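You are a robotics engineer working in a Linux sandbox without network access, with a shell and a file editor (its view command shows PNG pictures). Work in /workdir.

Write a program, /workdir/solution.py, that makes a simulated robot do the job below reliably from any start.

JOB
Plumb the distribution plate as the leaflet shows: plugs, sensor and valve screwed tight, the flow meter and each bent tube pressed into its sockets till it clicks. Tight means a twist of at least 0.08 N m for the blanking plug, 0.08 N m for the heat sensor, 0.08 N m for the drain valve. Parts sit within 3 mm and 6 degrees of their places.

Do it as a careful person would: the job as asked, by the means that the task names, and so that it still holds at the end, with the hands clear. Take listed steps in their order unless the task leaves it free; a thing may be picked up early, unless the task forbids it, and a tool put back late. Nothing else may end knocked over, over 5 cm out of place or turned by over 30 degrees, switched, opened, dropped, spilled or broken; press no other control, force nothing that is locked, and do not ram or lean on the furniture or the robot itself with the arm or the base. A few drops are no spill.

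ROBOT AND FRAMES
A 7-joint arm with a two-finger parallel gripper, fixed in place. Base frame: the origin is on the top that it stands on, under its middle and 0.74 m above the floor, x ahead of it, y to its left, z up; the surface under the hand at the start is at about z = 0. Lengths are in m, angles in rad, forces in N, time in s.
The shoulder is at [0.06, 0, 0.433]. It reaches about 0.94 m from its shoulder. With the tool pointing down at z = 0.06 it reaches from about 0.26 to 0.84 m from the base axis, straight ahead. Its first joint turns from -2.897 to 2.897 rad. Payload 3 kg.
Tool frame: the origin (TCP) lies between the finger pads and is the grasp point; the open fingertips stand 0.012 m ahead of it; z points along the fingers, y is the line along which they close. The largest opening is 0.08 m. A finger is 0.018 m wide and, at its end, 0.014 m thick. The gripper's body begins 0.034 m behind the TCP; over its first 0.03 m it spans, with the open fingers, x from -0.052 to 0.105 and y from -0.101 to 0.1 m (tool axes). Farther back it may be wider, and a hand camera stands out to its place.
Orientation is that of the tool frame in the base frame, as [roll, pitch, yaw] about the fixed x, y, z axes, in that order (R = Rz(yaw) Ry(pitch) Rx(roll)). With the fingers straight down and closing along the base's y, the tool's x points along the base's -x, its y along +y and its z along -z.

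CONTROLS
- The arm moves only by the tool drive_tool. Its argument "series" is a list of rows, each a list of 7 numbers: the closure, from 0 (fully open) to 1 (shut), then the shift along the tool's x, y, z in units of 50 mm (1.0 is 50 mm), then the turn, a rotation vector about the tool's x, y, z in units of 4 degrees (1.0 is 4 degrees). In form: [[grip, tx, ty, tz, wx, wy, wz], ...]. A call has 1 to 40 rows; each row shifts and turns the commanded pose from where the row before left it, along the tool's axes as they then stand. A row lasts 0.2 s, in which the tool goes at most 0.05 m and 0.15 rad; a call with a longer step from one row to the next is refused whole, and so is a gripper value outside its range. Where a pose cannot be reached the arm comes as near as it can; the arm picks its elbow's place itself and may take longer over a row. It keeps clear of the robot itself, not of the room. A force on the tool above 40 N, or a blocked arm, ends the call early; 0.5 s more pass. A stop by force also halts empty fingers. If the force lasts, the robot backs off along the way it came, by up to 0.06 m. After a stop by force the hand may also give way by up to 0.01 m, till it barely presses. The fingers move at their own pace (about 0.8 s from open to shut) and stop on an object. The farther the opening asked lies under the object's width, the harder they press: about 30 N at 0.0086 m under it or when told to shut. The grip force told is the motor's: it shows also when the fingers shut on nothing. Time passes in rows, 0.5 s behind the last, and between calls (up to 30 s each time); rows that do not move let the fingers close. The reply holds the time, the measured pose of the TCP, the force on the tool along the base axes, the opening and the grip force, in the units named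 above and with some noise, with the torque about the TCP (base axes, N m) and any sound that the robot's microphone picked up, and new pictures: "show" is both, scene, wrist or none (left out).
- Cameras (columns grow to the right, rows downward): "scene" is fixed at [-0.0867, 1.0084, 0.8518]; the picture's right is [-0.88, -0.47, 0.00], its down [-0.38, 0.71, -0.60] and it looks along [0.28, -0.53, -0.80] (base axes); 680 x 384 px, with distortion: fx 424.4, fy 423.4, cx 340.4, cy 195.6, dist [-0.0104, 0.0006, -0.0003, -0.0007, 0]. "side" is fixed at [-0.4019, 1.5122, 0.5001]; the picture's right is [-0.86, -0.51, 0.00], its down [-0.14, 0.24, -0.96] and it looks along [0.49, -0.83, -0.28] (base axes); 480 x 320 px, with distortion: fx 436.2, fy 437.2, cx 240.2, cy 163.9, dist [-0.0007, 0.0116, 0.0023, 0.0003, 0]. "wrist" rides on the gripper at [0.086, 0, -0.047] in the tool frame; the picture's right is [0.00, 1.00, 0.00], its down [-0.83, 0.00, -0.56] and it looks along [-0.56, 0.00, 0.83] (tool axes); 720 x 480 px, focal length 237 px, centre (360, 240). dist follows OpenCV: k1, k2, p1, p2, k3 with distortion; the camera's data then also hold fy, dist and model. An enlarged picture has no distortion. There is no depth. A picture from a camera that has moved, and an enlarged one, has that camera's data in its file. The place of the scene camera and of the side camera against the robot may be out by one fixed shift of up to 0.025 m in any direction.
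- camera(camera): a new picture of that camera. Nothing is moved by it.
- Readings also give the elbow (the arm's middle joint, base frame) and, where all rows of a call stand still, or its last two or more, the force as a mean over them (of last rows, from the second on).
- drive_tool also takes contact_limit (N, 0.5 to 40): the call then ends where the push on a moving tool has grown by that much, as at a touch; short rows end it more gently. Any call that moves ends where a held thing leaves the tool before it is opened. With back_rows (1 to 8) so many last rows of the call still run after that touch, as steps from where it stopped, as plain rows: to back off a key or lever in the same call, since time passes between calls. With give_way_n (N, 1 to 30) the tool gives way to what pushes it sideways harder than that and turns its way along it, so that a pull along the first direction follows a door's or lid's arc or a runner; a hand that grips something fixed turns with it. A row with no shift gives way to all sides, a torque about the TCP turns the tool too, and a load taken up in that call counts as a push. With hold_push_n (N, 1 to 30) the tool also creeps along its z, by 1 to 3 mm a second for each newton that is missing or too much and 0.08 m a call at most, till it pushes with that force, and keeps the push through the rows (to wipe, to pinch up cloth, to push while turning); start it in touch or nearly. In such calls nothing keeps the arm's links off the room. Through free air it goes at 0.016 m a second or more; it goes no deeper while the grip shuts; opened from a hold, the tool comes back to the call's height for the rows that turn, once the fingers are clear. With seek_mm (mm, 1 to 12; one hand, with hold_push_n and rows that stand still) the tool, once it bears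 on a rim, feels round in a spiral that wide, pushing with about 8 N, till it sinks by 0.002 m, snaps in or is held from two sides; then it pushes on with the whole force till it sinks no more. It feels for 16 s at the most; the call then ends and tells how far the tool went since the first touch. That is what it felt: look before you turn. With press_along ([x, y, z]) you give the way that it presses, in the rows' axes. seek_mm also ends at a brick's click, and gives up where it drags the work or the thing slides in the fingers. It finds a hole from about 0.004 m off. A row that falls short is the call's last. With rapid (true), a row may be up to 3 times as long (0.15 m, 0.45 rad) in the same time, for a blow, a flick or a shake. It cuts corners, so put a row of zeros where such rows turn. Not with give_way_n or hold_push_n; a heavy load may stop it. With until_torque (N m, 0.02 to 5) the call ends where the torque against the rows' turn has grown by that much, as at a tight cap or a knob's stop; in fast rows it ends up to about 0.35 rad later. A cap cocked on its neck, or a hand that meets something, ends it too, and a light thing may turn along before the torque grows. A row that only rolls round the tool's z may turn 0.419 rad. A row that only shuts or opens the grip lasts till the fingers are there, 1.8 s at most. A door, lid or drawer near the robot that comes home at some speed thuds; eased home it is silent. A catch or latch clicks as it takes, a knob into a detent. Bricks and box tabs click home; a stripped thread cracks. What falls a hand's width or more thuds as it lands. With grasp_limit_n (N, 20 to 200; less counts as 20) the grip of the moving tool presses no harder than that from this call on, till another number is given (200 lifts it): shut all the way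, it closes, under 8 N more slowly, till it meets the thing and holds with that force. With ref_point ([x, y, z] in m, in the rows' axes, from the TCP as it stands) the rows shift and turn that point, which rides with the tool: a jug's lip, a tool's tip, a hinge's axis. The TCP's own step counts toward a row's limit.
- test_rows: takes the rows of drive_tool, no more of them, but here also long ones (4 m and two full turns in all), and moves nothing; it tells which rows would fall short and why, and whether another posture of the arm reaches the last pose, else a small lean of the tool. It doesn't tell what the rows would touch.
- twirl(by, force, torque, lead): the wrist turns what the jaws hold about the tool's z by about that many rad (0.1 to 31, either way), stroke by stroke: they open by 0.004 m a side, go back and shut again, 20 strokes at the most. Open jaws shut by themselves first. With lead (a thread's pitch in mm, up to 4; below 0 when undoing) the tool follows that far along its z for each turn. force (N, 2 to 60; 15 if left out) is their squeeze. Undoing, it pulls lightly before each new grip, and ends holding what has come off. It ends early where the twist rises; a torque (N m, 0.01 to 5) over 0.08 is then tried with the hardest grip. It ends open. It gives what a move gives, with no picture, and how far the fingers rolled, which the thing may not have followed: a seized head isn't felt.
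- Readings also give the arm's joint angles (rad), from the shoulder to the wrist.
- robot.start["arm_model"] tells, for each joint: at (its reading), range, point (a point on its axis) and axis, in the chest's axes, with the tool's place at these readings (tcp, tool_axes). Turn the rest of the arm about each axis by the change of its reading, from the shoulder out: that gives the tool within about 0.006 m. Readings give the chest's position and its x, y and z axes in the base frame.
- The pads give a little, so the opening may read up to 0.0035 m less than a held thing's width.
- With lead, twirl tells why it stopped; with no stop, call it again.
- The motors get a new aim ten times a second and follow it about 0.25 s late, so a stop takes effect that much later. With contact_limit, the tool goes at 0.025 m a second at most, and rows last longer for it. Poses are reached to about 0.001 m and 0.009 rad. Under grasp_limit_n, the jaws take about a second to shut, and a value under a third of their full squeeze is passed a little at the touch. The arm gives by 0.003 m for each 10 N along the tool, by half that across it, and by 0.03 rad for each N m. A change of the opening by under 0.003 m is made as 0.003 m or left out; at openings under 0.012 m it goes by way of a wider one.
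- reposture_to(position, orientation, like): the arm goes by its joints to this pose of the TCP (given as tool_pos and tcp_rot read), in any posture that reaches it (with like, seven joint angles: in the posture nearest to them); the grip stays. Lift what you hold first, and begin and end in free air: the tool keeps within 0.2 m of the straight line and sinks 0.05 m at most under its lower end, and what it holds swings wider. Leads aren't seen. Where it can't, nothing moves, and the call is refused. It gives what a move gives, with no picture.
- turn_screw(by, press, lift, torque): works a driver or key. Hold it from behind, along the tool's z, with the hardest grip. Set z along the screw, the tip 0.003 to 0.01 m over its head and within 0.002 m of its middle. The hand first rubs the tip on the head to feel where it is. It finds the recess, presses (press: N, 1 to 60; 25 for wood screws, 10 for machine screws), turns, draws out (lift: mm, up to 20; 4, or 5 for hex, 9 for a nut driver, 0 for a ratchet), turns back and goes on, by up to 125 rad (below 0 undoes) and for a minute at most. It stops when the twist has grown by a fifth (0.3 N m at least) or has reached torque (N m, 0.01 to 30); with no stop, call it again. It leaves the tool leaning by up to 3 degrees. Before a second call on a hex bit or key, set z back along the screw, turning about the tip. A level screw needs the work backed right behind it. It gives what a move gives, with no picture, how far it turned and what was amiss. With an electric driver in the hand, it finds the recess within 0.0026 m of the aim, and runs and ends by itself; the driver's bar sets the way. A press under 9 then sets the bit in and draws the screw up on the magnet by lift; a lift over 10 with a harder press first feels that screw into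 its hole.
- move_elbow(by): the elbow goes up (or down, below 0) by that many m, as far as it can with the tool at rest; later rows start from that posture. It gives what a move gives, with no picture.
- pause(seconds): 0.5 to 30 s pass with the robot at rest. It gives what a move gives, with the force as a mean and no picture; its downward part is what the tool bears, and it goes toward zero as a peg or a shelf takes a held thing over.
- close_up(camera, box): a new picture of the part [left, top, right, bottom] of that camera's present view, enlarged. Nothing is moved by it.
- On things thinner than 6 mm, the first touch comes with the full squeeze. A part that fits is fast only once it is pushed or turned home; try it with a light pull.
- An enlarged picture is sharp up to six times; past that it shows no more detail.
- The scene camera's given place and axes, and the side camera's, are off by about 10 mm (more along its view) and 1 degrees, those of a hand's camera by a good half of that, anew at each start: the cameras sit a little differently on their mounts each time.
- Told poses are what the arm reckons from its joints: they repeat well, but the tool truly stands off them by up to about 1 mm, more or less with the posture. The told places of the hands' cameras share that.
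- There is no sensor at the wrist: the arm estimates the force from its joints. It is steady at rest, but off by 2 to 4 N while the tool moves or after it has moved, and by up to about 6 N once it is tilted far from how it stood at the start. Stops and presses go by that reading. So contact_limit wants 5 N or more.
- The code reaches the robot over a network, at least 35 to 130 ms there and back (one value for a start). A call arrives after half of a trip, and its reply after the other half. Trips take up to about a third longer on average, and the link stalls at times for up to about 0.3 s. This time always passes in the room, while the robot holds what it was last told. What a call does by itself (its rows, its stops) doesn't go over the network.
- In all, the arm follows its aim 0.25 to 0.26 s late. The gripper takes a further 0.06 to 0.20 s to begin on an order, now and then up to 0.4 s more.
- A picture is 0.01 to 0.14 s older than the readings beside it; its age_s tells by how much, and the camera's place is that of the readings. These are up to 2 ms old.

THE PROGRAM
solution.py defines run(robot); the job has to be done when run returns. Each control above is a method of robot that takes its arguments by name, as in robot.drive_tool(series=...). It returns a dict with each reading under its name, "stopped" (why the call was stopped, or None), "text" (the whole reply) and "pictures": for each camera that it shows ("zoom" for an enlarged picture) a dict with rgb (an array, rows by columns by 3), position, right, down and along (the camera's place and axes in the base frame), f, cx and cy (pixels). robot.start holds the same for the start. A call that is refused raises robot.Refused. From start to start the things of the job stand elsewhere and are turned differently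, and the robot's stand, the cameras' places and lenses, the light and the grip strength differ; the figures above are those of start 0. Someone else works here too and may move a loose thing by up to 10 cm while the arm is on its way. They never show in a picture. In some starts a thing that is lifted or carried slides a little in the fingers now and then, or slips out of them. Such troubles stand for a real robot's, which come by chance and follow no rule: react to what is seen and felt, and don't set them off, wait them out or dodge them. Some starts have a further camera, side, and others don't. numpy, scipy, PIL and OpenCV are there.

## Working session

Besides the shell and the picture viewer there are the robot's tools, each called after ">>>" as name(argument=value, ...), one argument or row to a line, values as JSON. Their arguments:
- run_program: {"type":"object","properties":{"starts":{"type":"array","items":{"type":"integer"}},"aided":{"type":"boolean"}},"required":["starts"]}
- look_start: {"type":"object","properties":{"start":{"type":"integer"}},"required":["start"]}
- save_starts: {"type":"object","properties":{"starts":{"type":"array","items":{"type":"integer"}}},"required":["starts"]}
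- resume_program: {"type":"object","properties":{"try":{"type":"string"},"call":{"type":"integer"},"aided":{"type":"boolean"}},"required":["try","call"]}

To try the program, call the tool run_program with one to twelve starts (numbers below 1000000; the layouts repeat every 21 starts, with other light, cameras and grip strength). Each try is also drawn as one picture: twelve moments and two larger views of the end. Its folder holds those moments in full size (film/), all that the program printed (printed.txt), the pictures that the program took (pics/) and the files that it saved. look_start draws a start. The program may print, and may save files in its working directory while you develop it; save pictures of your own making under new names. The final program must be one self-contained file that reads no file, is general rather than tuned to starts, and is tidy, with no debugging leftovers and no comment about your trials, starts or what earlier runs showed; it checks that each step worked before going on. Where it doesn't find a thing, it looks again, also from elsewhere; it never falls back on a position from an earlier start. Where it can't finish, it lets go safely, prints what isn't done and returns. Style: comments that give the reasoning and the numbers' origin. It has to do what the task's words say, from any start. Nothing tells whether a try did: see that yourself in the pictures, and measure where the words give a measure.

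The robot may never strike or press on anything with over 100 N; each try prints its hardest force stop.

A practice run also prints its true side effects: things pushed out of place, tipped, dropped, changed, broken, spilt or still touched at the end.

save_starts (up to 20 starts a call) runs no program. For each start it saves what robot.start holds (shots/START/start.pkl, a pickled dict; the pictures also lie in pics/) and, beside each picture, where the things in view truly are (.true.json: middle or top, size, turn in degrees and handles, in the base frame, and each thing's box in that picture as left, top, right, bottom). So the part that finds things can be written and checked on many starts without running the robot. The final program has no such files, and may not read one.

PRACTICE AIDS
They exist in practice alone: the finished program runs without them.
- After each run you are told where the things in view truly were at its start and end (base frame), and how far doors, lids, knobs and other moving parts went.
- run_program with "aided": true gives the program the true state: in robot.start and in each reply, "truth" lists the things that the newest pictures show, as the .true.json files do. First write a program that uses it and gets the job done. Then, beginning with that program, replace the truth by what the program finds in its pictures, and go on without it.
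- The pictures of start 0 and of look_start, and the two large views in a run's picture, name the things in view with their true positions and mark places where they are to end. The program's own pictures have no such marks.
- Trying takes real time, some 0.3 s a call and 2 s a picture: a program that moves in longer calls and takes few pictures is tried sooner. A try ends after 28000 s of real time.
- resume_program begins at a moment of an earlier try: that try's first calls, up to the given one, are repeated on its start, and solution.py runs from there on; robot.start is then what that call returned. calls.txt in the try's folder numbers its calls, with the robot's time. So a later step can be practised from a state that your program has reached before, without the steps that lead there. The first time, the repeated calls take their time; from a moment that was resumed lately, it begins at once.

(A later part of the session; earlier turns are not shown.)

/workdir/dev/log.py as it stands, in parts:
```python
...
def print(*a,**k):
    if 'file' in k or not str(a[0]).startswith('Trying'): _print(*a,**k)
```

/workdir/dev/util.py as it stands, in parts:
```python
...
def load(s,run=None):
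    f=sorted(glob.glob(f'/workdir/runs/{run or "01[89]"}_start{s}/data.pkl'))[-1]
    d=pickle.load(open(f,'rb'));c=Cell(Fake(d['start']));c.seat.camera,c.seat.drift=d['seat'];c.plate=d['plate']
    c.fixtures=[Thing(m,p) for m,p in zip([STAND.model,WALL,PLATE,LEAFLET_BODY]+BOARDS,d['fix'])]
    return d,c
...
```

>>> run_program(
  starts=[63,64,65,68,69,70,73,74,75,76,77,78],
)

```text
start 63: the program ran to its end; ended at 2440 s after 1302 calls; force stops 1, the hardest at 40 N; side effects: none; picture: runs/050_start63/film.png
truly, at the start (base frame, m): blanking plug middle [0.449, 0.419, 0.008], turned -161.0 degrees; blanking plug middle [0.448, 0.339, 0.008], turned -146.0 degrees; blanking plug middle [0.352, 0.006, 0.008], turned 16.0 degrees; heat sensor middle [0.224, 0.291, 0.014], turned 17.0 degrees; drain valve middle [0.19, 0.09, 0.024], turned 90.0 degrees; flow meter middle [0.453, 0.231, 0.014], turned 86.0 degrees; red bent tube middle [0.478, 0.153, 0.025], turned -45.0 degrees; white bent tube middle [0.055, 0.312, 0.026], turned 137.0 degrees; blue bent tube middle [0.444, 0.556, 0.025], turned -9.0 degrees; gold bent tube middle [0.169, 0.599, 0.037], turned 1.0 degrees; green bent tube middle [0.281, 0.757, 0.04], turned -18.0 degrees; orange bent tube middle [0.316, 0.124, 0.051], turned -90.0 degrees; silver bent tube middle [0.281, 0.804, 0.052], turned 34.0 degrees; leaflet middle [0.583, 0.418, 0.133], turned -90.0 degrees
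truly, at the end (base frame, m): blanking plug middle [0.195, 0.58, 0.037], turned 85.0 degrees; blanking plug middle [0.195, 0.43, 0.037], turned 35.0 degrees; blanking plug middle [0.345, 0.33, 0.037], turned -11.0 degrees; heat sensor middle [0.195, 0.48, 0.043], turned 103.0 degrees; drain valve middle [0.195, 0.33, 0.048], turned -91.0 degrees; flow meter middle [0.345, 0.405, 0.049], turned -90.0 degrees; red bent tube middle [0.345, 0.555, 0.053], turned 90.0 degrees; white bent tube middle [0.27, 0.505, 0.054], turned 90.0 degrees; blue bent tube middle [0.245, 0.38, 0.053], turned -90.0 degrees; gold bent tube middle [0.269, 0.381, 0.065], turned 90.0 degrees; green bent tube middle [0.269, 0.506, 0.065], turned 90.0 degrees; orange bent tube middle [0.246, 0.554, 0.075], turned -90.0 degrees; silver bent tube middle [0.294, 0.404, 0.076], turned -90.0 degrees; leaflet middle [0.583, 0.418, 0.133], turned -90.0 degrees
Trying again, since the blanking plug has been moved.
Trying again, since the blanking plug is not where it was.
Trying again, since the arm was stopped: stopped in row 3: the force on the tool passed its limit at 40 N (the readings are from after the stop); the commanded pose is now the measured one.
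Trying again, since the drain valve is out of reach.
Trying again, since there is no clear way to a pose.
Trying again, since the heat sensor did not come tight.
All parts are fitted.

start 64: the program ran to its end; ended at 2181 s after 1167 calls; force stops 0; side effects: none; picture: runs/050_start64/film.png
truly, at the start (base frame, m): blanking plug middle [0.101, 0.494, 0.008], turned 131.0 degrees; blanking plug middle [0.451, 0.322, 0.008], turned -56.0 degrees; blanking plug middle [0.05, 0.39, 0.008], turned 41.0 degrees; heat sensor middle [0.449, 0.27, 0.014], turned -168.0 degrees; drain valve middle [0.226, 0.284, 0.019], turned -118.0 degrees; flow meter middle [0.439, 0.13, 0.022], turned 166.0 degrees; red bent tube middle [0.31, 0.25, 0.029], turned 0.0 degrees; white bent tube middle [0.3, 0.2, 0.03], turned -45.0 degrees; blue bent tube middle [0.422, 0.57, 0.025], turned -7.0 degrees; gold bent tube middle [0.195, 0.596, 0.037], turned -171.0 degrees; green bent tube middle [0.281, 0.757, 0.04], turned -18.0 degrees; orange bent tube middle [0.316, 0.124, 0.051], turned -90.0 degrees; silver bent tube middle [0.281, 0.804, 0.052], turned 34.0 degrees
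truly, at the end (base frame, m): blanking plug middle [0.195, 0.58, 0.037], turned -176.0 degrees; blanking plug middle [0.195, 0.43, 0.037], turned 93.0 degrees; blanking plug middle [0.345, 0.33, 0.037], turned -31.0 degrees; heat sensor middle [0.195, 0.48, 0.043], turned -165.0 degrees; drain valve middle [0.195, 0.33, 0.048], turned -18.0 degrees; flow meter middle [0.345, 0.405, 0.049], turned 90.0 degrees; red bent tube middle [0.345, 0.555, 0.053], turned -90.0 degrees; white bent tube middle [0.27, 0.505, 0.054], turned -90.0 degrees; blue bent tube middle [0.245, 0.38, 0.053], turned -90.0 degrees; gold bent tube middle [0.271, 0.379, 0.065], turned -90.0 degrees; green bent tube middle [0.271, 0.504, 0.065], turned -90.0 degrees; orange bent tube middle [0.246, 0.554, 0.075], turned -90.0 degrees; silver bent tube middle [0.294, 0.404, 0.076], turned -90.0 degrees; leaflet middle [0.579, 0.467, 0.133], turned -89.0 degrees
Trying again, since the heat sensor did not come tight.
Trying again, since the heat sensor is not where it was.
All parts are fitted.

start 65: the program ran to its end; ended at 2159 s after 1159 calls; force stops 0; side effects: none; picture: runs/050_start65/film.png
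truly, at the start (base frame, m): blanking plug middle [0.284, 0.101, 0.008], turned 139.0 degrees; blanking plug middle [0.356, 0.04, 0.008], turned -29.0 degrees; blanking plug middle [0.26, -0.219, 0.008], turned 70.0 degrees; heat sensor middle [0.226, -0.042, 0.02], turned 45.0 degrees; drain valve middle [0.198, -0.071, 0.024], turned 45.0 degrees; flow meter middle [0.463, -0.176, 0.014], turned -162.0 degrees; red bent tube middle [0.366, 0.258, 0.025], turned 88.0 degrees; white bent tube middle [0.52, -0.054, 0.026], turned 177.0 degrees; blue bent tube middle [0.665, 0.269, 0.029], turned -135.0 degrees; gold bent tube middle [0.55, 0.275, 0.037], turned 144.0 degrees; green bent tube middle [0.647, 0.086, 0.036], turned -143.0 degrees; orange bent tube middle [0.311, -0.136, 0.051], turned -135.0 degrees; silver bent tube middle [0.767, 0.369, 0.052], turned -11.0 degrees; leaflet middle [0.725, -0.088, 0.133], turned -134.0 degrees
truly, at the end (base frame, m): blanking plug middle [0.548, 0.272, 0.037], turned -67.0 degrees; blanking plug middle [0.442, 0.166, 0.037], turned 2.0 degrees; blanking plug middle [0.477, -0.011, 0.037], turned 37.0 degrees; heat sensor middle [0.477, 0.201, 0.043], turned -14.0 degrees; drain valve middle [0.371, 0.095, 0.048], turned -125.0 degrees; flow meter middle [0.53, 0.042, 0.049], turned 45.0 degrees; red bent tube middle [0.636, 0.148, 0.053], turned 45.0 degrees; white bent tube middle [0.548, 0.166, 0.054], turned -135.0 degrees; blue bent tube middle [0.442, 0.095, 0.053], turned -135.0 degrees; gold bent tube middle [0.46, 0.076, 0.065], turned -135.0 degrees; green bent tube middle [0.548, 0.164, 0.065], turned -135.0 degrees; orange bent tube middle [0.566, 0.218, 0.075], turned -135.0 degrees; silver bent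 tube middle [0.496, 0.078, 0.076], turned 45.0 degrees; leaflet middle [0.725, -0.088, 0.133], turned -134.0 degrees
All parts are fitted.

start 68: the program ran to its end; ended at 1946 s after 1039 calls; force stops 0; side effects: none; picture: runs/050_start68/film.png
truly, at the start (base frame, m): blanking plug middle [0.31, -0.112, 0.008], turned -145.0 degrees; blanking plug middle [0.074, -0.225, 0.008], turned -176.0 degrees; blanking plug middle [0.251, -0.14, 0.008], turned 165.0 degrees; heat sensor middle [0.376, -0.078, 0.014], turned -29.0 degrees; drain valve middle [0.165, -0.497, 0.019], turned 16.0 degrees; flow meter middle [0.536, -0.42, 0.021], turned 19.0 degrees; red bent tube middle [0.215, -0.482, 0.025], turned 72.0 degrees; white bent tube middle [0.2, -0.3, 0.03], turned -135.0 degrees; blue bent tube middle [0.66, -0.28, 0.029], turned 180.0 degrees; gold bent tube middle [0.709, -0.272, 0.041], turned -117.0 degrees; green bent tube middle [0.757, -0.281, 0.04], turned -108.0 degrees; orange bent tube middle [0.351, -0.411, 0.034], turned 89.0 degrees; silver bent tube middle [0.804, -0.281, 0.052], turned -56.0 degrees
truly, at the end (base frame, m): blanking plug middle [0.43, -0.195, 0.037], turned -154.0 degrees; blanking plug middle [0.58, -0.195, 0.037], turned 148.0 degrees; blanking plug middle [0.33, -0.345, 0.037], turned 153.0 degrees; heat sensor middle [0.48, -0.195, 0.043], turned -133.0 degrees; drain valve middle [0.33, -0.195, 0.048], turned -130.0 degrees; flow meter middle [0.405, -0.345, 0.049], turned 180.0 degrees; red bent tube middle [0.555, -0.345, 0.053], turned -180.0 degrees; white bent tube middle [0.505, -0.27, 0.054], turned -180.0 degrees; blue bent tube middle [0.38, -0.245, 0.053], turned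 -180.0 degrees; gold bent tube middle [0.379, -0.271, 0.065], turned -180.0 degrees; green bent tube middle [0.506, -0.269, 0.065], turned 0.0 degrees; orange bent tube middle [0.554, -0.246, 0.075], turned -180.0 degrees; silver bent tube middle [0.406, -0.296, 0.076], turned 0.0 degrees; leaflet middle [0.455, -0.574, 0.133], turned -180.0 degrees
All parts are fitted.

start 69: the program ran to its end; ended at 2103 s after 1100 calls; force stops 0; side effects: none; picture: runs/050_start69/film.png
truly, at the start (base frame, m): blanking plug middle [0.232, 0.189, 0.008], turned 73.0 degrees; blanking plug middle [0.346, 0.279, 0.009], turned 179.0 degrees; blanking plug middle [0.409, 0.464, 0.008], turned 42.0 degrees; heat sensor middle [0.465, 0.131, 0.014], turned 106.0 degrees; drain valve middle [0.503, 0.054, 0.019], turned -53.0 degrees; flow meter middle [0.419, 0.309, 0.014], turned 170.0 degrees; red bent tube middle [0.476, 0.194, 0.025], turned 4.0 degrees; white bent tube middle [0.147, 0.321, 0.026], turned 63.0 degrees; blue bent tube middle [0.12, 0.6, 0.025], turned 166.0 degrees; gold bent tube middle [0.272, 0.709, 0.041], turned -27.0 degrees; green bent tube middle [0.28, 0.757, 0.04], turned -18.0 degrees; orange bent tube middle [0.316, 0.124, 0.051], turned -90.0 degrees; silver bent tube middle [0.281, 0.804, 0.052], turned 34.0 degrees
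truly, at the end (base frame, m): blanking plug middle [0.195, 0.58, 0.037], turned 18.0 degrees; blanking plug middle [0.345, 0.33, 0.037], turned -27.0 degrees; blanking plug middle [0.195, 0.43, 0.037], turned 130.0 degrees; heat sensor middle [0.195, 0.48, 0.043], turned 127.0 degrees; drain valve middle [0.195, 0.33, 0.048], turned 11.0 degrees; flow meter middle [0.345, 0.405, 0.049], turned -90.0 degrees; red bent tube middle [0.345, 0.555, 0.053], turned 90.0 degrees; white bent tube middle [0.27, 0.505, 0.054], turned 90.0 degrees; blue bent tube middle [0.245, 0.38, 0.053], turned -90.0 degrees; gold bent tube middle [0.271, 0.379, 0.065], turned -90.0 degrees; green bent tube middle [0.269, 0.506, 0.065], turned 90.0 degrees; orange bent tube middle [0.246, 0.554, 0.075], turned -90.0 degrees; silver bent tube middle [0.294, 0.404, 0.076], turned -90.0 degrees; leaflet middle [0.581, 0.509, 0.133], turned -90.0 degrees
All parts are fitted.

start 70: the program ran to its end; ended at 2063 s after 1099 calls; force stops 0; side effects: none; picture: runs/050_start70/film.png
truly, at the start (base frame, m): blanking plug middle [0.427, -0.143, 0.008], turned 66.0 degrees; blanking plug middle [0.574, -0.019, 0.008], turned 115.0 degrees; blanking plug middle [0.193, -0.336, 0.008], turned -112.0 degrees; heat sensor middle [0.309, 0.116, 0.014], turned -29.0 degrees; drain valve middle [0.206, -0.112, 0.019], turned 11.0 degrees; flow meter middle [0.202, 0.215, 0.021], turned -111.0 degrees; red bent tube middle [0.357, 0.204, 0.025], turned -69.0 degrees; white bent tube middle [0.366, -0.245, 0.026], turned -151.0 degrees; blue bent tube middle [0.594, 0.198, 0.029], turned -135.0 degrees; gold bent tube middle [0.623, 0.237, 0.041], turned -72.0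 degrees; green bent tube middle [0.663, 0.266, 0.04], turned -63.0 degrees; orange bent tube middle [0.24, -0.207, 0.051], turned -135.0 degrees; silver bent tube middle [0.697, 0.298, 0.052], turned -11.0 degrees
truly, at the end (base frame, m): blanking plug middle [0.407, -0.081, 0.037], turned -166.0 degrees; blanking plug middle [0.371, 0.095, 0.037], turned -22.0 degrees; blanking plug middle [0.477, 0.201, 0.037], turned 45.0 degrees; heat sensor middle [0.407, 0.131, 0.043], turned 10.0 degrees; drain valve middle [0.301, 0.025, 0.048], turned 79.0 degrees; flow meter middle [0.46, -0.028, 0.049], turned 45.0 degrees; red bent tube middle [0.566, 0.078, 0.053], turned -135.0 degrees; white bent tube middle [0.477, 0.095, 0.054], turned -135.0 degrees; blue bent tube middle [0.371, 0.025, 0.053], turned -135.0 degrees; gold bent tube middle [0.389, 0.005, 0.065], turned -135.0 degrees; green bent tube middle [0.477, 0.097, 0.065], turned 45.0 degrees; orange bent tube middle [0.495, 0.147, 0.075], turned -135.0 degrees; silver bent tube middle [0.423, 0.007, 0.076], turned -135.0 degrees; leaflet middle [0.647, -0.148, 0.133], turned -135.0 degrees
Trying again, since the drain valve has been moved.
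Trying again, since the drain valve is not where it was.
Trying again, since the white tube did not click.
All parts are fitted.

start 73: the program ran to its end; ended at 1968 s after 1068 calls; force stops 0; side effects: none; picture: runs/050_start73/film.png
truly, at the start (base frame, m): blanking plug middle [0.527, -0.102, 0.008], turned 154.0 degrees; blanking plug middle [0.235, -0.114, 0.008], turned 98.0 degrees; blanking plug middle [0.382, -0.04, 0.008], turned 25.0 degrees; heat sensor middle [0.13, -0.19, 0.02], turned 0.0 degrees; drain valve middle [0.09, -0.19, 0.024], turned 0.0 degrees; flow meter middle [0.177, -0.446, 0.014], turned 4.0 degrees; red bent tube middle [0.085, -0.403, 0.025], turned -39.0 degrees; white bent tube middle [0.402, -0.414, 0.026], turned -69.0 degrees; blue bent tube middle [0.66, -0.28, 0.029], turned 180.0 degrees; gold bent tube middle [0.579, -0.372, 0.037], turned 180.0 degrees; green bent tube middle [0.757, -0.281, 0.04], turned -108.0 degrees; orange bent tube middle [0.398, -0.127, 0.029], turned 47.0 degrees; silver bent tube middle [0.804, -0.281, 0.052], turned -56.0 degrees; leaflet middle [0.462, -0.573, 0.133], turned 180.0 degrees
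truly, at the end (base frame, m): blanking plug middle [0.33, -0.345, 0.037], turned 49.0 degrees; blanking plug middle [0.58, -0.195, 0.037], turned -52.0 degrees; blanking plug middle [0.43, -0.195, 0.037], turned 7.0 degrees; heat sensor middle [0.48, -0.195, 0.043], turned -75.0 degrees; drain valve middle [0.33, -0.195, 0.048], turned -26.0 degrees; flow meter middle [0.405, -0.345, 0.049], turned 180.0 degrees; red bent tube middle [0.555, -0.345, 0.053], turned -180.0 degrees; white bent tube middle [0.505, -0.27, 0.054], turned 0.0 degrees; blue bent tube middle [0.38, -0.245, 0.053], turned 0.0 degrees; gold bent tube middle [0.379, -0.271, 0.065], turned -180.0 degrees; green bent tube middle [0.506, -0.269, 0.065], turned 0.0 degrees; orange bent tube middle [0.554, -0.246, 0.075], turned 180.0 degrees; silver bent tube middle [0.406, -0.296, 0.076], turned 0.0 degrees; leaflet middle [0.462, -0.573, 0.133], turned 180.0 degrees
Trying again, since the orange tube did not click.
All parts are fitted.

start 74: the program ran to its end; ended at 1878 s after 1000 calls; force stops 0; side effects: none; picture: runs/050_start74/film.png
truly, at the start (base frame, m): blanking plug middle [0.268, 0.008, 0.008], turned -85.0 degrees; blanking plug middle [0.32, 0.017, 0.008], turned -66.0 degrees; blanking plug middle [0.447, -0.106, 0.008], turned 106.0 degrees; heat sensor middle [0.152, -0.221, 0.014], turned 3.0 degrees; drain valve middle [0.378, -0.053, 0.023], turned -54.0 degrees; flow meter middle [0.48, -0.052, 0.021], turned -22.0 degrees; red bent tube middle [0.246, 0.165, 0.025], turned -153.0 degrees; white bent tube middle [0.324, 0.241, 0.026], turned 103.0 degrees; blue bent tube middle [0.595, 0.072, 0.025], turned 145.0 degrees; gold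 bent tube middle [0.623, 0.308, 0.041], turned -72.0 degrees; green bent tube middle [0.663, 0.336, 0.04], turned -63.0 degrees; orange bent tube middle [0.277, -0.256, 0.024], turned 100.0 degrees; silver bent tube middle [0.697, 0.369, 0.052], turned -11.0 degrees; block barb middle [0.743, 0.537, 0.02], turned 45.0 degrees; mounting spring middle [0.772, 0.503, 0.013], turned -135.0 degrees
truly, at the end (base frame, m): blanking plug middle [0.477, 0.272, 0.037], turned -113.0 degrees; blanking plug middle [0.407, -0.011, 0.037], turned 71.0 degrees; blanking plug middle [0.371, 0.166, 0.037], turned 164.0 degrees; heat sensor middle [0.407, 0.201, 0.043], turned 99.0 degrees; drain valve middle [0.301, 0.095, 0.048], turned -90.0 degrees; flow meter middle [0.46, 0.042, 0.049], turned 45.0 degrees; red bent tube middle [0.566, 0.148, 0.053], turned 45.0 degrees; white bent tube middle [0.477, 0.166, 0.054], turned -135.0 degrees; blue bent tube middle [0.371, 0.095, 0.053], turned 45.0 degrees; gold bent tube middle [0.389, 0.079, 0.065], turned 45.0 degrees; green bent tube middle [0.477, 0.164, 0.065], turned -135.0 degrees; orange bent tube middle [0.495, 0.218, 0.075], turned -135.0 degrees; silver bent tube middle [0.426, 0.078, 0.076], turned 45.0 degrees; leaflet middle [0.658, -0.088, 0.133], turned -134.0 degrees
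Trying again, since the orange tube did not click.
All parts are fitted.

start 75: the program ran to its end; ended at 2102 s after 1117 calls; force stops 0; side effects: none; picture: runs/050_start75/film.png
truly, at the start (base frame, m): blanking plug middle [0.358, 0.224, 0.008], turned 163.0 degrees; blanking plug middle [0.405, -0.229, 0.008], turned 13.0 degrees; blanking plug middle [0.487, -0.086, 0.008], turned 15.0 degrees; heat sensor middle [0.484, -0.26, 0.014], turned -147.0 degrees; drain valve middle [0.264, -0.248, 0.019], turned -169.0 degrees; flow meter middle [0.421, -0.088, 0.022], turned 135.0 degrees; red bent tube middle [0.62, 0.058, 0.025], turned 44.0 degrees; white bent tube middle [0.25, 0.158, 0.026], turned 32.0 degrees; blue bent tube middle [0.535, -0.087, 0.025], turned -46.0 degrees; gold bent tube middle [0.505, 0.297, 0.04], turned -67.0 degrees; green bent tube middle [0.698, 0.301, 0.04], turned -63.0 degrees; orange bent tube middle [0.276, -0.171, 0.051], turned -135.0 degrees; silver bent tube middle [0.732, 0.334, 0.052], turned -11.0 degrees
truly, at the end (base frame, m): blanking plug middle [0.407, 0.131, 0.037], turned -78.0 degrees; blanking plug middle [0.442, -0.046, 0.037], turned -18.0 degrees; blanking plug middle [0.513, 0.237, 0.037], turned 134.0 degrees; heat sensor middle [0.442, 0.166, 0.043], turned -29.0 degrees; drain valve middle [0.336, 0.06, 0.048], turned -43.0 degrees; flow meter middle [0.495, 0.007, 0.049], turned 45.0 degrees; red bent tube middle [0.601, 0.113, 0.053], turned 45.0 degrees; white bent tube middle [0.513, 0.131, 0.054], turned 45.0 degrees; blue bent tube middle [0.407, 0.06, 0.053], turned -135.0 degrees; gold bent tube middle [0.424, 0.041, 0.065], turned -135.0 degrees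; green bent tube middle [0.513, 0.132, 0.065], turned 45.0 degrees; orange bent tube middle [0.53, 0.182, 0.075], turned -135.0 degrees; silver bent tube middle [0.458, 0.043, 0.076], turned -135.0 degrees; leaflet middle [0.714, -0.086, 0.133], turned -136.0 degrees
Trying again, since the heat sensor did not come tight.
All parts are fitted.

start 76: the program ran to its end; ended at 1909 s after 993 calls; force stops 0; side effects: none; picture: runs/050_start76/film.png
truly, at the start (base frame, m): blanking plug middle [0.401, -0.071, 0.008], turned -151.0 degrees; blanking plug middle [0.308, -0.093, 0.008], turned -101.0 degrees; blanking plug middle [0.464, -0.128, 0.008], turned 100.0 degrees; heat sensor middle [0.144, -0.463, 0.014], turned -21.0 degrees; drain valve middle [0.285, -0.318, 0.019], turned -6.0 degrees; flow meter middle [0.225, -0.385, 0.025], turned 180.0 degrees; red bent tube middle [0.289, -0.227, 0.028], turned -91.0 degrees; white bent tube middle [0.2, -0.3, 0.03], turned -135.0 degrees; blue bent tube middle [0.66, -0.28, 0.029], turned 180.0 degrees; gold bent tube middle [0.709, -0.272, 0.041], turned -117.0 degrees; green bent tube middle [0.516, -0.406, 0.036], turned 178.0 degrees; orange bent tube middle [0.124, -0.316, 0.051], turned -180.0 degrees; silver bent tube middle [0.804, -0.281, 0.052], turned -56.0 degrees
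truly, at the end (base frame, m): blanking plug middle [0.33, -0.345, 0.037], turned 57.0 degrees; blanking plug middle [0.58, -0.195, 0.037], turned -146.0 degrees; blanking plug middle [0.43, -0.195, 0.037], turned 150.0 degrees; heat sensor middle [0.48, -0.195, 0.043], turned -160.0 degrees; drain valve middle [0.33, -0.195, 0.048], turned -76.0 degrees; flow meter middle [0.405, -0.345, 0.049], turned 0.0 degrees; red bent tube middle [0.555, -0.345, 0.053], turned 0.0 degrees; white bent tube middle [0.505, -0.27, 0.054], turned 180.0 degrees; blue bent tube middle [0.38, -0.245, 0.053], turned 0.0 degrees; gold bent tube middle [0.379, -0.271, 0.065], turned -180.0 degrees; green bent tube middle [0.504, -0.271, 0.065], turned 180.0 degrees; orange bent tube middle [0.554, -0.246, 0.075], turned 180.0 degrees; silver bent tube middle [0.404, -0.294, 0.076], turned -180.0 degrees; leaflet middle [0.514, -0.558, 0.133], turned 180.0 degrees
Trying again, since the blanking plug has been moved.
Trying again, since the blanking plug is not where it was.
All parts are fitted.

start 77: the program ran to its end; ended at 1961 s after 979 calls; force stops 0; side effects: none; picture: runs/050_start77/film.png
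truly, at the start (base frame, m): blanking plug middle [0.41, -0.111, 0.008], turned 150.0 degrees; blanking plug middle [0.039, -0.432, 0.008], turned 3.0 degrees; blanking plug middle [0.261, -0.135, 0.008], turned 31.0 degrees; heat sensor middle [0.13, -0.19, 0.02], turned 0.0 degrees; drain valve middle [0.126, -0.508, 0.019], turned 21.0 degrees; flow meter middle [0.133, -0.461, 0.014], turned -47.0 degrees; red bent tube middle [0.431, -0.038, 0.025], turned -166.0 degrees; white bent tube middle [0.482, -0.414, 0.026], turned -19.0 degrees; blue bent tube middle [0.594, -0.402, 0.025], turned -47.0 degrees; gold bent tube middle [0.709, -0.272, 0.041], turned -117.0 degrees; green bent tube middle [0.757, -0.281, 0.04], turned -108.0 degrees; orange bent tube middle [0.124, -0.316, 0.051], turned -180.0 degrees; silver bent tube middle [0.804, -0.281, 0.052], turned -56.0 degrees
truly, at the end (base frame, m): blanking plug middle [0.33, -0.345, 0.037], turned 106.0 degrees; blanking plug middle [0.43, -0.195, 0.037], turned -40.0 degrees; blanking plug middle [0.58, -0.195, 0.037], turned 22.0 degrees; heat sensor middle [0.13, -0.19, 0.02], turned 0.0 degrees; drain valve middle [0.33, -0.195, 0.048], turned 131.0 degrees; flow meter middle [0.133, -0.461, 0.014], turned -47.0 degrees; red bent tube middle [0.431, -0.038, 0.025], turned -166.0 degrees; white bent tube middle [0.482, -0.414, 0.026], turned -19.0 degrees; blue bent tube middle [0.594, -0.402, 0.025], turned -47.0 degrees; gold bent tube middle [0.709, -0.272, 0.041], turned -117.0 degrees; green bent tube middle [0.757, -0.281, 0.04], turned -108.0 degrees; orange bent tube middle [0.124, -0.316, 0.051], turned -180.0 degrees; silver bent tube middle [0.804, -0.281, 0.052], turned -56.0 degrees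; leaflet middle [0.459, -0.584, 0.133], turned -180.0 degrees
Trying again, since the drain valve does not sit at its place.
Trying again, since the drain valve does not sit at its place.
Trying again, since the drain valve does not sit at its place.
Trying again, since the drain valve does not sit at its place.
Trying again, since the drain valve does not sit at its place.
Trying again, since the drain valve does not sit at its place.
Trying again, since the drain valve does not sit at its place.
Trying again, since the drain valve does not sit at its place.
Trying again, since the drain valve does not sit at its place.
Trying again, since the drain valve does not sit at its place.
Trying again, since the drain valve does not sit at its place.
Trying again, since the drain valve does not sit at its place.
Trying again, since the drain valve does not sit at its place.
Trying again, since the drain valve does not sit at its place.
Trying again, since the drain valve does not sit at its place.
Trying again, since the drain valve does not sit at its place.
Trying again, since the drain valve does not sit at its place.
Trying again, since the drain valve does not sit at its place.
Trying again, since the drain valve does not sit at its place.
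Trying again, since the drain valve does not sit at its place.
Not done: drain valve, heat sensor, flow meter, blue tube, white tube, red tube, green tube, gold tube, silver tube, orange tube.

start 78: the program ran to its end; ended at 2351 s after 1259 calls; force stops 0; side effects: none; picture: runs/050_start78/film.png
truly, at the start (base frame, m): blanking plug middle [0.28, -0.199, 0.01], turned 114.0 degrees; blanking plug middle [0.181, -0.526, 0.008], turned 135.0 degrees; blanking plug middle [0.026, -0.25, 0.008], turned 152.0 degrees; heat sensor middle [0.13, -0.19, 0.02], turned 0.0 degrees; drain valve middle [0.278, -0.234, 0.01], turned -145.0 degrees; flow meter middle [0.121, -0.437, 0.022], turned -102.0 degrees; red bent tube middle [0.332, -0.085, 0.025], turned 105.0 degrees; white bent tube middle [0.488, -0.401, 0.026], turned 147.0 degrees; blue bent tube middle [0.66, -0.28, 0.029], turned 180.0 degrees; gold bent tube middle [0.423, -0.114, 0.037], turned 117.0 degrees; green bent tube middle [0.757, -0.281, 0.04], turned -108.0 degrees; orange bent tube middle [0.124, -0.316, 0.051], turned -180.0 degrees; silver bent tube middle [0.804, -0.281, 0.052], turned -56.0 degrees; leaflet middle [0.483, -0.569, 0.133], turned -179.0 degrees
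truly, at the end (base frame, m): blanking plug middle [0.33, -0.345, 0.037], turned 147.0 degrees; blanking plug middle [0.43, -0.195, 0.037], turned -102.0 degrees; blanking plug middle [0.58, -0.195, 0.037], turned -140.0 degrees; heat sensor middle [0.48, -0.195, 0.043], turned 47.0 degrees; drain valve middle [0.33, -0.195, 0.048], turned -10.0 degrees; flow meter middle [0.405, -0.345, 0.049], turned 180.0 degrees; red bent tube middle [0.555, -0.345, 0.053], turned 180.0 degrees; white bent tube middle [0.505, -0.27, 0.054], turned -180.0 degrees; blue bent tube middle [0.38, -0.245, 0.053], turned 180.0 degrees; gold bent tube middle [0.381, -0.269, 0.065], turned 0.0 degrees; green bent tube middle [0.506, -0.269, 0.065], turned 0.0 degrees; orange bent tube middle [0.554, -0.246, 0.075], turned 180.0 degrees; silver bent tube middle [0.404, -0.294, 0.076], turned 180.0 degrees; leaflet middle [0.483, -0.569, 0.133], turned -179.0 degrees
Trying again, since the blanking plug has been moved.
Trying again, since the blanking plug is not where it was.
Trying again, since the fingers met something on their way to the blanking plug.
Trying again, since the fingers met something on their way to the drain valve.
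Trying again, since the fingers met something on their way to the drain valve.
Trying again, since the fingers met something on their way to the drain valve.
Trying again, since the fingers met something on their way to the drain valve.
All parts are fitted.
```

```bash
cd /workdir; tail -40 runs/050_start77/calls.txt; ls runs/050_start77/pics | grep png | tail -20; cat src/38_track.py
```

```text
940 1906.7 s drive_tool
941 1907.6 s drive_tool
942 1907.7 s close_up
943 1907.9 s close_up
944 1908.3 s test_rows
945 1909.5 s drive_tool
946 1911.3 s reposture_to
947 1911.4 s close_up
948 1911.5 s close_up
949 1913.7 s reposture_to
950 1913.8 s close_up
951 1915.4 s reposture_to
952 1915.5 s close_up
953 1918.9 s reposture_to
954 1919.0 s close_up
955 1923.7 s drive_tool
956 1925.1 s reposture_to
957 1925.1 s test_rows
958 1926.3 s drive_tool
959 1926.3 s close_up
960 1926.6 s test_rows
961 1927.6 s drive_tool
962 1930.5 s drive_tool
963 1931.7 s drive_tool
964 1932.9 s drive_tool
965 1934.0 s drive_tool
966 1935.1 s drive_tool
967 1936.1 s drive_tool
968 1947.2 s twirl
969 1948.1 s drive_tool
970 1951.3 s drive_tool
971 1952.3 s drive_tool
972 1952.4 s close_up
973 1952.5 s close_up
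974 1953.0 s test_rows
975 1954.4 s drive_tool
976 1958.9 s reposture_to
977 1959.0 s close_up
978 1959.1 s close_up
979 1960.7 s drive_tool
918_zoom.png
920_zoom.png
922_zoom.png
927_zoom.png
941_zoom.png
942_zoom.png
946_zoom.png
947_zoom.png
949_zoom.png
951_zoom.png
953_zoom.png
958_zoom.png
971_zoom.png
972_zoom.png
976_zoom.png
977_zoom.png
979_zoom.png
981_zoom.png
983_zoom.png
988_zoom.png

# ------------------------------------------------------------------------------------------------
# Fitting a model's outline to the edges in pictures
# ------------------------------------------------------------------------------------------------


def doubled(normals):
    x, y = normals[..., 0], normals[..., 1]
    return np.stack([x * x - y * y, 2 * x * y], -1) / (x * x + y * y + 1e-12)[..., None]


def edge_curves(model, T, view, hidden, offsets):
    """Samples the edge strength across the model's outline, at offsets in m.

    Gives the curves, their weights, and how a step of the pose and a shift of the picture move each.
    """
    points, tangents, weight = model.contour(put(inv(T), view.eye))
    uv = view.pixels(put(T, points))
    seen = view.shows(uv, 6) & (put(inv(view.pose) @ T, points)[:, 2] > 0.02)
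    seen[seen] = ~hidden(put(T, points[seen]), view)
    points, tangents, weight, uv = points[seen], tangents[seen], weight[seen], uv[seen]
    if len(points) == 0:
        return np.zeros((0, len(offsets))), weight, np.zeros((0, 8))
    across = unit(np.cross(tangents, put(inv(T), view.eye) - points))
    along = view.pixels(put(T, points + 0.0005 * tangents)) - uv
    normal = unit(along[:, ::-1] * [1, -1])
    scale = ((view.pixels(put(T, points + 0.001 * across)) - uv) * normal).sum(1) / 0.001
    line = uv[:, None] + (normal * scale[:, None])[:, None] * offsets[:, None]
    field = np.mean([sample_edges(view.edges, line + k * along[:, None])[0] for k in (-1.2, -0.4, 0.4, 1.2)], 0)
    slopes = np.c_[across, np.cross(points, across), across @ T[:3, :3].T @ view.pose[:3, :2]]
    return (field * doubled(normal)[:, None]).sum(2), weight, slopes


def fit_outline(model, T, views, hidden, sigma, reach=0.002, wobble=0.0005, pivot=np.eye(4)):
    """Moves the pose till the outline lies on edges, starting with those within about reach.

    sigma tells how well the pose's six coordinates are known, in the frame pivot of the model. The
    arm's error lets each picture but the last one shift by about wobble. Gives the pose and, for each
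    view, the edge strength summed along the outline and the most that this sum could be.
    """
    start, shifts = T, np.zeros((len(views), 2))
    back = pivot[:3, :3].T
    in_pivot = np.block([[back, back @ np.cross(pivot[:3, 3], np.eye(3))], [0 * back, back]])
    stiffness = block_diag(in_pivot.T / np.square(sigma) @ in_pivot,
                           np.diag(np.repeat([wobble] * (len(views) - 1) + [1e-6], 2) ** -2))
    for width in np.geomspace(reach, 0.00035, 5):
        offsets = np.linspace(-1, 1, 61) * (3 * width + 2 * wobble)
        parts = [edge_curves(model, T, view, hidden, offsets) for view in views]
        curves, weight, slopes = (np.concatenate(column) for column in zip(*parts))
        owner = np.repeat(np.arange(len(views)), [len(part[1]) for part in parts])
        J = np.zeros((len(owner), 3 + len(views), 2))
        J[:, :3], J[np.arange(len(owner)), 3 + owner] = slopes[:, :6].reshape(-1, 3, 2), slopes[:, 6:]
        J = J.reshape(len(owner), len(stiffness))
        change = inv(start) @ T
        moved = np.r_[change[:3, 3], rotvec(change[:3, :3]), 0 * shifts.ravel()]
        step = np.r_[np.zeros(6), shifts.ravel()]
        for _ in range(12):
            near = np.maximum(curves, 0) ** 2 * np.exp(-0.5 * ((offsets - (J @ step)[:, None]) / width) ** 2)
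            mass = near.sum(1) * (offsets[1] - offsets[0])
            target = near @ offsets / (near.sum(1) + 1e-9)
            # Neighbouring lines share their errors, so ten of them count as one reading.
            w = weight * mass / (mass + 0.0003) / (10 * width ** 2)
            step = np.linalg.solve(J.T @ (J * w[:, None]) + stiffness, J.T @ (w * target) - stiffness @ moved)
        T, shifts = T @ nudge(step[:6]), step[6:].reshape(-1, 2)
    near = np.exp(-0.5 * ((offsets - (J @ step)[:, None]) / 0.0003) ** 2) + 1e-9
    strength = (curves * near).sum(1) / near.sum(1)
    weight = np.concatenate([balanced(part[1], part[2][:, :3]) for part in parts])
    return T, np.bincount(owner, strength * weight, len(views)), np.bincount(owner, weight, len(views))
```

```bash
cd /workdir; grep -n -i "valve" -A14 src/40_parts.py | head -150; sed -n '/^class Model/,/^def /p' src/35_shape.py src/40_parts.py
```

```text
164:VALVE = fitting('drain valve', [(0.0098, 0.0047, 0.0133), (0.0065, 0.0133, 0.016), (0.0103, 0.016, 0.0304),
165-                                (0.0057, 0.0304, 0.0377)], 0.0042, 0.0103,
166-                'brass', [0.003, 0.009, 0.019, 0.027, 0.035], [(0.018, 0.0206), (0.023, 0.0206), (0.028, 0.0206)])
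167-METER = flow_meter()
168-TUBES = [('blue', 0.0403, (4, 0), (4, 2)), ('white', 0.0403, (1, 1), (2, 2)), ('red', 0.0403, (0, 3), (1, 3)),
169-         ('green', 0.0623, (0, 1), (3, 2)), ('gold', 0.0623, (3, 1), (5, 2)),
170-         ('silver', 0.0843, (2, 3), (5, 1)), ('orange', 0.0843, (0, 2), (1, 2), (1, 0))]
171-
172-# The leaflet's steps in their order: a sort of part and its place on the plate.
173-STEPS = ([(kind, frame(p=node(port, SEATED))) for kind, port in
174:          [(PLUG, (0, 0)), (PLUG, (3, 0)), (PLUG, (5, 3)), (VALVE, (5, 0)), (SENSOR, (2, 0))]] +
175-         [(METER, feet_frame((3, 3), (4, 3)))] + [(tube(*row), feet_frame(row[2], row[-1])) for row in TUBES])
176-KINDS = list(dict.fromkeys(kind for kind, _ in STEPS))
class Model:
    """A shape with its outline."""

    def __init__(self, pieces, outline=(np.zeros((0, 7)),)):
        self.shape, self.outline = Shape(pieces), np.concatenate(outline)

    def contour(self, eye):
        """The outline's points and tangents that show from the eye, and how long each looks."""
        points, tangents, radius = self.outline[:, :3], self.outline[:, 3:6], self.outline[:, 6:]
        side = np.cross(tangents, eye - points)
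        sine = np.clip(radius / (length(side)[:, None] + 1e-9), -1, 1)
        points = points + radius * (unit(side) * np.sqrt(1 - sine ** 2) + np.cross(unit(side), tangents) * sine)
        seen = ~self.shape.hides(points, eye)
        return points[seen], tangents[seen], (length(side) / length(eye - points))[seen]


def balanced(weight, normals):
```

```bash
cd /workdir; python3 -c "
import cv2,glob,numpy as np,json
ims=[]
for n in 971,972,976,977,979,981,983,988:
    f=f'runs/050_start77/pics/{n}_zoom';im=cv2.imread(f+'.png');d=json.load(open(f+'.json'));print(n,im.shape,d['position'],d['f'])
    ims.append(cv2.resize(im,(480,320)))
for n in 1001,1002,1006,1007:
    pass
fs=sorted(glob.glob('runs/050_start77/pics/1???_zoom.png'))[-4:];print(fs)
ims+=[cv2.resize(cv2.imread(f),(480,320)) for f in fs]
cv2.imwrite('pics/v77.png',np.vstack([np.hstack(ims[i:i+3]) for i in range(0,12,3)]))"; ls runs/050_start77/pics | sort -n | tail -8; sed -n 1,162p src/40_parts.py
```

```text
971 (480, 720, 3) [0.2417, -0.2002, 0.138] 794.2
972 (385, 680, 3) [1.2967, -0.0202, 0.6481] 2762.9
976 (480, 720, 3) [0.463, -0.267, 0.1761] 1208.1
977 (385, 680, 3) [1.2967, -0.0202, 0.6481] 2762.9
979 (480, 720, 3) [0.4268, -0.2476, 0.2273] 721.8
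981 (480, 720, 3) [0.3089, -0.3559, 0.1832] 747.1
983 (480, 720, 3) [0.2582, -0.2136, 0.2465] 569.7
988 (480, 720, 3) [0.3734, -0.268, 0.16] 851.7
['runs/050_start77/pics/1032_zoom.png', 'runs/050_start77/pics/1033_zoom.png', 'runs/050_start77/pics/1037_zoom.png', 'runs/050_start77/pics/1038_zoom.png']
1032_zoom.json
1032_zoom.png
1033_zoom.json
1033_zoom.png
1037_zoom.json
1037_zoom.png
1038_zoom.json
1038_zoom.png

# ------------------------------------------------------------------------------------------------
# The parts. Each has its frame between its feet, z up. Sizes were fitted to close pictures.
# ------------------------------------------------------------------------------------------------

TUBE_RADIUS, BEND_RADIUS = 0.00675, 0.0169
STUB = (0.0063, 0, 0.0047)      # the thread of a screwed part
SEATED = 0.0284                 # height of a part's foot once it is home
ROLL_STEP = 7.5 * DEG           # between the holds round a tube
ROUGH = 1.0                     # the cost of a hold in which the part will shift as the fingers close


class Kind(Model):
    """A sort of part.

    Its colour shows at the points in marks. bars are points and directions along which it has two
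    parallel edges, at the distance radius on either side. holds are frames, widths and costs for the
    fingers. turns are the poses that look the same; a part with one foot is round and screwed in.
    """

    def __init__(self, name, pieces, outline, colour, marks, radius, bars, holds, feet, turns):
        super().__init__(pieces, outline)
        self.name, self.colour, self.marks, self.radius = name, colour, np.array(marks), radius
        self.bars, self.holds, self.feet, self.screwed = bars, holds, np.array(feet), len(feet) == 1
        self.turns = np.array([frame(rot(Z * 2 * np.pi * k / turns)) for k in range(turns)])
        self.middle = (self.shape.low + self.shape.high) / 2
        self.size = length(self.shape.high - self.middle)
        self.skin = self.shape.skin(0.005)

    @cached_property
    def rests(self):
        """The poses in which it stays on a table, from the most upright on.

        These are the faces of its hull from which its weight would not sink if it tipped by 5 degrees.
        """
        downs = ConvexHull(self.skin).equations[:, :3]
        if self.screwed:
            downs[:, :2] = np.outer(length(downs[:, :2]), [0, 1])
        poses = np.array([frame(swing(down + 1e-9 * Y, -Z)) for down in downs])
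        poses[:, 2, 3] = -(poses[:, 2, :3] @ self.skin.T).min(1)
        about = self.skin - self.skin.mean(0)
        ups = [Z] + [rot(Z * k * np.pi / 4) @ rot(X * 5 * DEG) @ Z for k in range(8)]
        heights = np.array([-(up @ poses[:, :3, :3] @ about.T).min(1) for up in ups])
        stable = np.flatnonzero(heights[0] < heights.min(0) + 0.00012)
        return poses[spread_out(downs, stable[np.argsort(downs[stable, 2])], 0.3, 8)]

    @cached_property
    def looks(self):
        """Directions all round; for each, 48 contour points with their tangents, and the contour's worth."""
        k = np.arange(160) + 0.5
        z, angle = 1 - k / 80, k * np.pi * (3 - np.sqrt(5))
        directions = np.c_[np.sqrt(1 - z * z) * np.cos(angle), np.sqrt(1 - z * z) * np.sin(angle), z]
        rows, worth = [], []
        for direction in directions:
            points, tangents, weight = self.contour(self.middle + 0.3 * direction)
            weight = balanced(weight, unit(np.cross(tangents, direction)))
            pick = np.searchsorted(np.cumsum(weight), (np.arange(48) + 0.5) / 48 * weight.sum())
            rows.append(np.r_[points[pick], tangents[pick]])
            worth.append(weight.sum())
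        return directions, np.array(rows, np.float32), np.array(worth)


def hold(point, axis, across, width, cost=0.0):
    """A hold: the fingers close across, and the part may still roll about the axis."""
    return frame(np.c_[axis, across, np.cross(axis, across)], point), width, cost


def rough_hold(points, axis, across):
    """The hold of fingers that close across on the points, wherever they meet them."""
    low, high = (points @ across).min(), (points @ across).max()
    middle = points.mean(0)
    return hold(middle + across * ((low + high) / 2 - middle @ across), axis, across, high - low, ROUGH)


def fitting(name, profile, bore, radius, colour, marks, waists):
    pieces, outline = turned([STUB] + profile)
    outline += [circle(Z * profile[-1][2], bore)] if bore else []
    bars = [bar for wide, low, high in profile if wide > 0.008
            for bar in ((Z * (low + high) / 2, Z), (Z * (low + high) / 2, X), (Z * high, X))]
    holds = [hold(Z * z, Z, X, width) for z, width in waists]
    holds.append(hold(Z * 0.006, Z, X, 2 * profile[0][0], 0.5))     # for a part that stands on its head
    # In a narrow gap the fingers can only close along the gap, however the part lies.
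    skin = Shape(pieces).skin(0.002)
    for slant in np.array([-90, -68, -45, -22, 22, 45, 68, 90]) * DEG:
        across, _, axis = rot(Y * slant).T
        holds.append(rough_hold(skin, axis, across))
    return Kind(name, pieces, outline, colour, np.outer(marks, Z), radius, bars, holds, [np.zeros(3)], 24)


def feet_frame(a, b):
    """The frame, on the plate, of a part that stands in sockets a and b."""
    a, b = node(a, SEATED), node(b, SEATED)
    return frame(rot(Z * np.arctan2(*(b - a)[1::-1])), (a + b) / 2)


def outer_holds(corners, skin):
    """Rough holds for a tube that lies round a socket, where no finger gets in beside its straight parts.

    The fingers close on the very end of a leg, on a bend, from a foot to its bend, or across both legs.
    """
    holds = []
    for a, b, c in corners[:3], corners[:-4:-1]:
        up, level = unit(b - a), unit(c - b)
        spots = [(a + up * z, up, level, 0.018) for z in (0.002, 0.007, 0.012)]
        spots += [(b + BEND_RADIUS * ((1 - np.cos(turn)) * level - (1 - np.sin(turn)) * up),
                   np.cos(turn) * up + np.sin(turn) * level, np.cos(turn) * level - np.sin(turn) * up, 0.018)
                  for turn in np.array([22, 45, 68]) * DEG]
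        spots += [(a + level * x, level, up, 1) for x in (0.002, 0.006, 0.01)]
        spots += [(a + up * z, up, level, 1) for z in ((0.002, 0.012, 0.022) if level[0] > 0.99 else ())]
        for spot, along, across, span in spots:
            between_pads = skin[(length(skin - spot) < span) & (abs((skin - spot) @ along) < 0.009)]
            holds += [rough_hold(between_pads, along, rot(along * roll * DEG) @ across * side)
                      for roll in ((-30, -15, 0, 15, 30) if span < 1 else (0,)) for side in (1, -1)]
    return [row for row in holds if row[1] < 0.072]


def tube(colour, height, *nodes):
    corners = put(inv(feet_frame(nodes[0], nodes[-1])), [node(nodes[0], SEATED)] +
                  [node(n, SEATED + height) for n in nodes] + [node(nodes[-1], SEATED)])
    pieces, outline = bent(corners, TUBE_RADIUS, BEND_RADIUS)
    marks, bars, holds = [], [], []
    for a, b in zip(corners, corners[1:]):
        along, span = unit(b - a), length(b - a)
        marks += list(spaced(a + along * 0.012, b - along * 0.012, 0.015))
        bars += [(point, along) for point in spaced(a + along * 0.015, b - along * 0.015, 0.006)]
        if abs(along[2]) < 0.5:                     # the pads keep to the straight part
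            side, spots = np.cross(along, Z), [(a + b) / 2 + along * s for s in np.arange(-9, 10) * 0.01
                                               if abs(s) <= span / 2 - BEND_RADIUS - 0.004]
        else:
            side, spots = X, [a * [1, 1, 0] + Z * z for z in height - BEND_RADIUS - np.array([0, 0.004, 0.012, 0.024])
                              if z > 0.015]
        holds += [hold(spot, along, rot(along * roll) @ side, 2 * TUBE_RADIUS)
                  for spot in spots for roll in np.arange(48) * ROLL_STEP]
    holds += outer_holds(corners, Shape(pieces).skin(0.002))
    if colour == 'silver':          # its legs mirror whatever they stand on
        marks = [mark for mark in marks if mark[2] > height - 0.001]
    return Kind(colour + ' tube', pieces, outline, colour, marks, TUBE_RADIUS, bars, holds, corners[[0, -1]],
                2 if len(nodes) == 2 else 1)


def flow_meter():
    low, high, rounding = np.array([-0.036, -0.014, 0.0195]), np.array([0.036, 0.014, 0.0414]), 0.0022
    pieces = [box(low + rounding * (1 - axis), high - rounding * (1 - axis)) for axis in (X, Y, Z)]
    outline = [box_edges(low, high, rounding), circle(Z * 0.0418, 0.0125)]
    for x in -PITCH / 2, PITCH / 2:
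        peg = turned([(TUBE_RADIUS, 0, low[2])], X * x)
        pieces, outline = pieces + peg[0], outline + peg[1]
    marks = [[x, 0, 0.031] for x in (-0.028, -0.022, 0.022, 0.028)]
    bars = [(np.array([x, y, z]), X) for x in np.arange(-4, 5) * 0.006
            for y, z in ((0, 0.04), (0, 0.021), (0.012, 0.0305))]
    bars += [(np.array([x, 0, 0.041]), Y) for x in (-0.024, 0.024)]         # between its dial and its ends
    bars += [(np.array([x, 0, 0.0305]), along) for x in (-0.036, 0.036) for along in (Y, Z)]        # its end faces
    middle, (long, wide, thick) = (low + high) / 2, high - low
    holds = [row for side in (1, -1) for row in
             [hold(middle + X * x + Z * z, X, Y * side, wide) for x in np.arange(-2, 3) * 0.012 for z in (0, 0.005)] +
             [hold(middle, Y, X * side, long, 0.2), hold(middle, X, Z * side, thick, 0.2)]]
    return Kind('flow meter', pieces, outline, 'black', marks, 0.0125, bars, holds, np.outer([-0.5, 0.5], X * PITCH), 2)


PLUG = fitting('blanking plug', [(0.0091, 0.0047, 0.0157)], 0.003, 0.009,
               'steel', [0.008, 0.013], [(0.009, 0.018), (0.012, 0.018)])
SENSOR = fitting('heat sensor', [(0.0085, 0.0047, 0.015), (0.0059, 0.015, 0.028)], 0, 0.009,
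```

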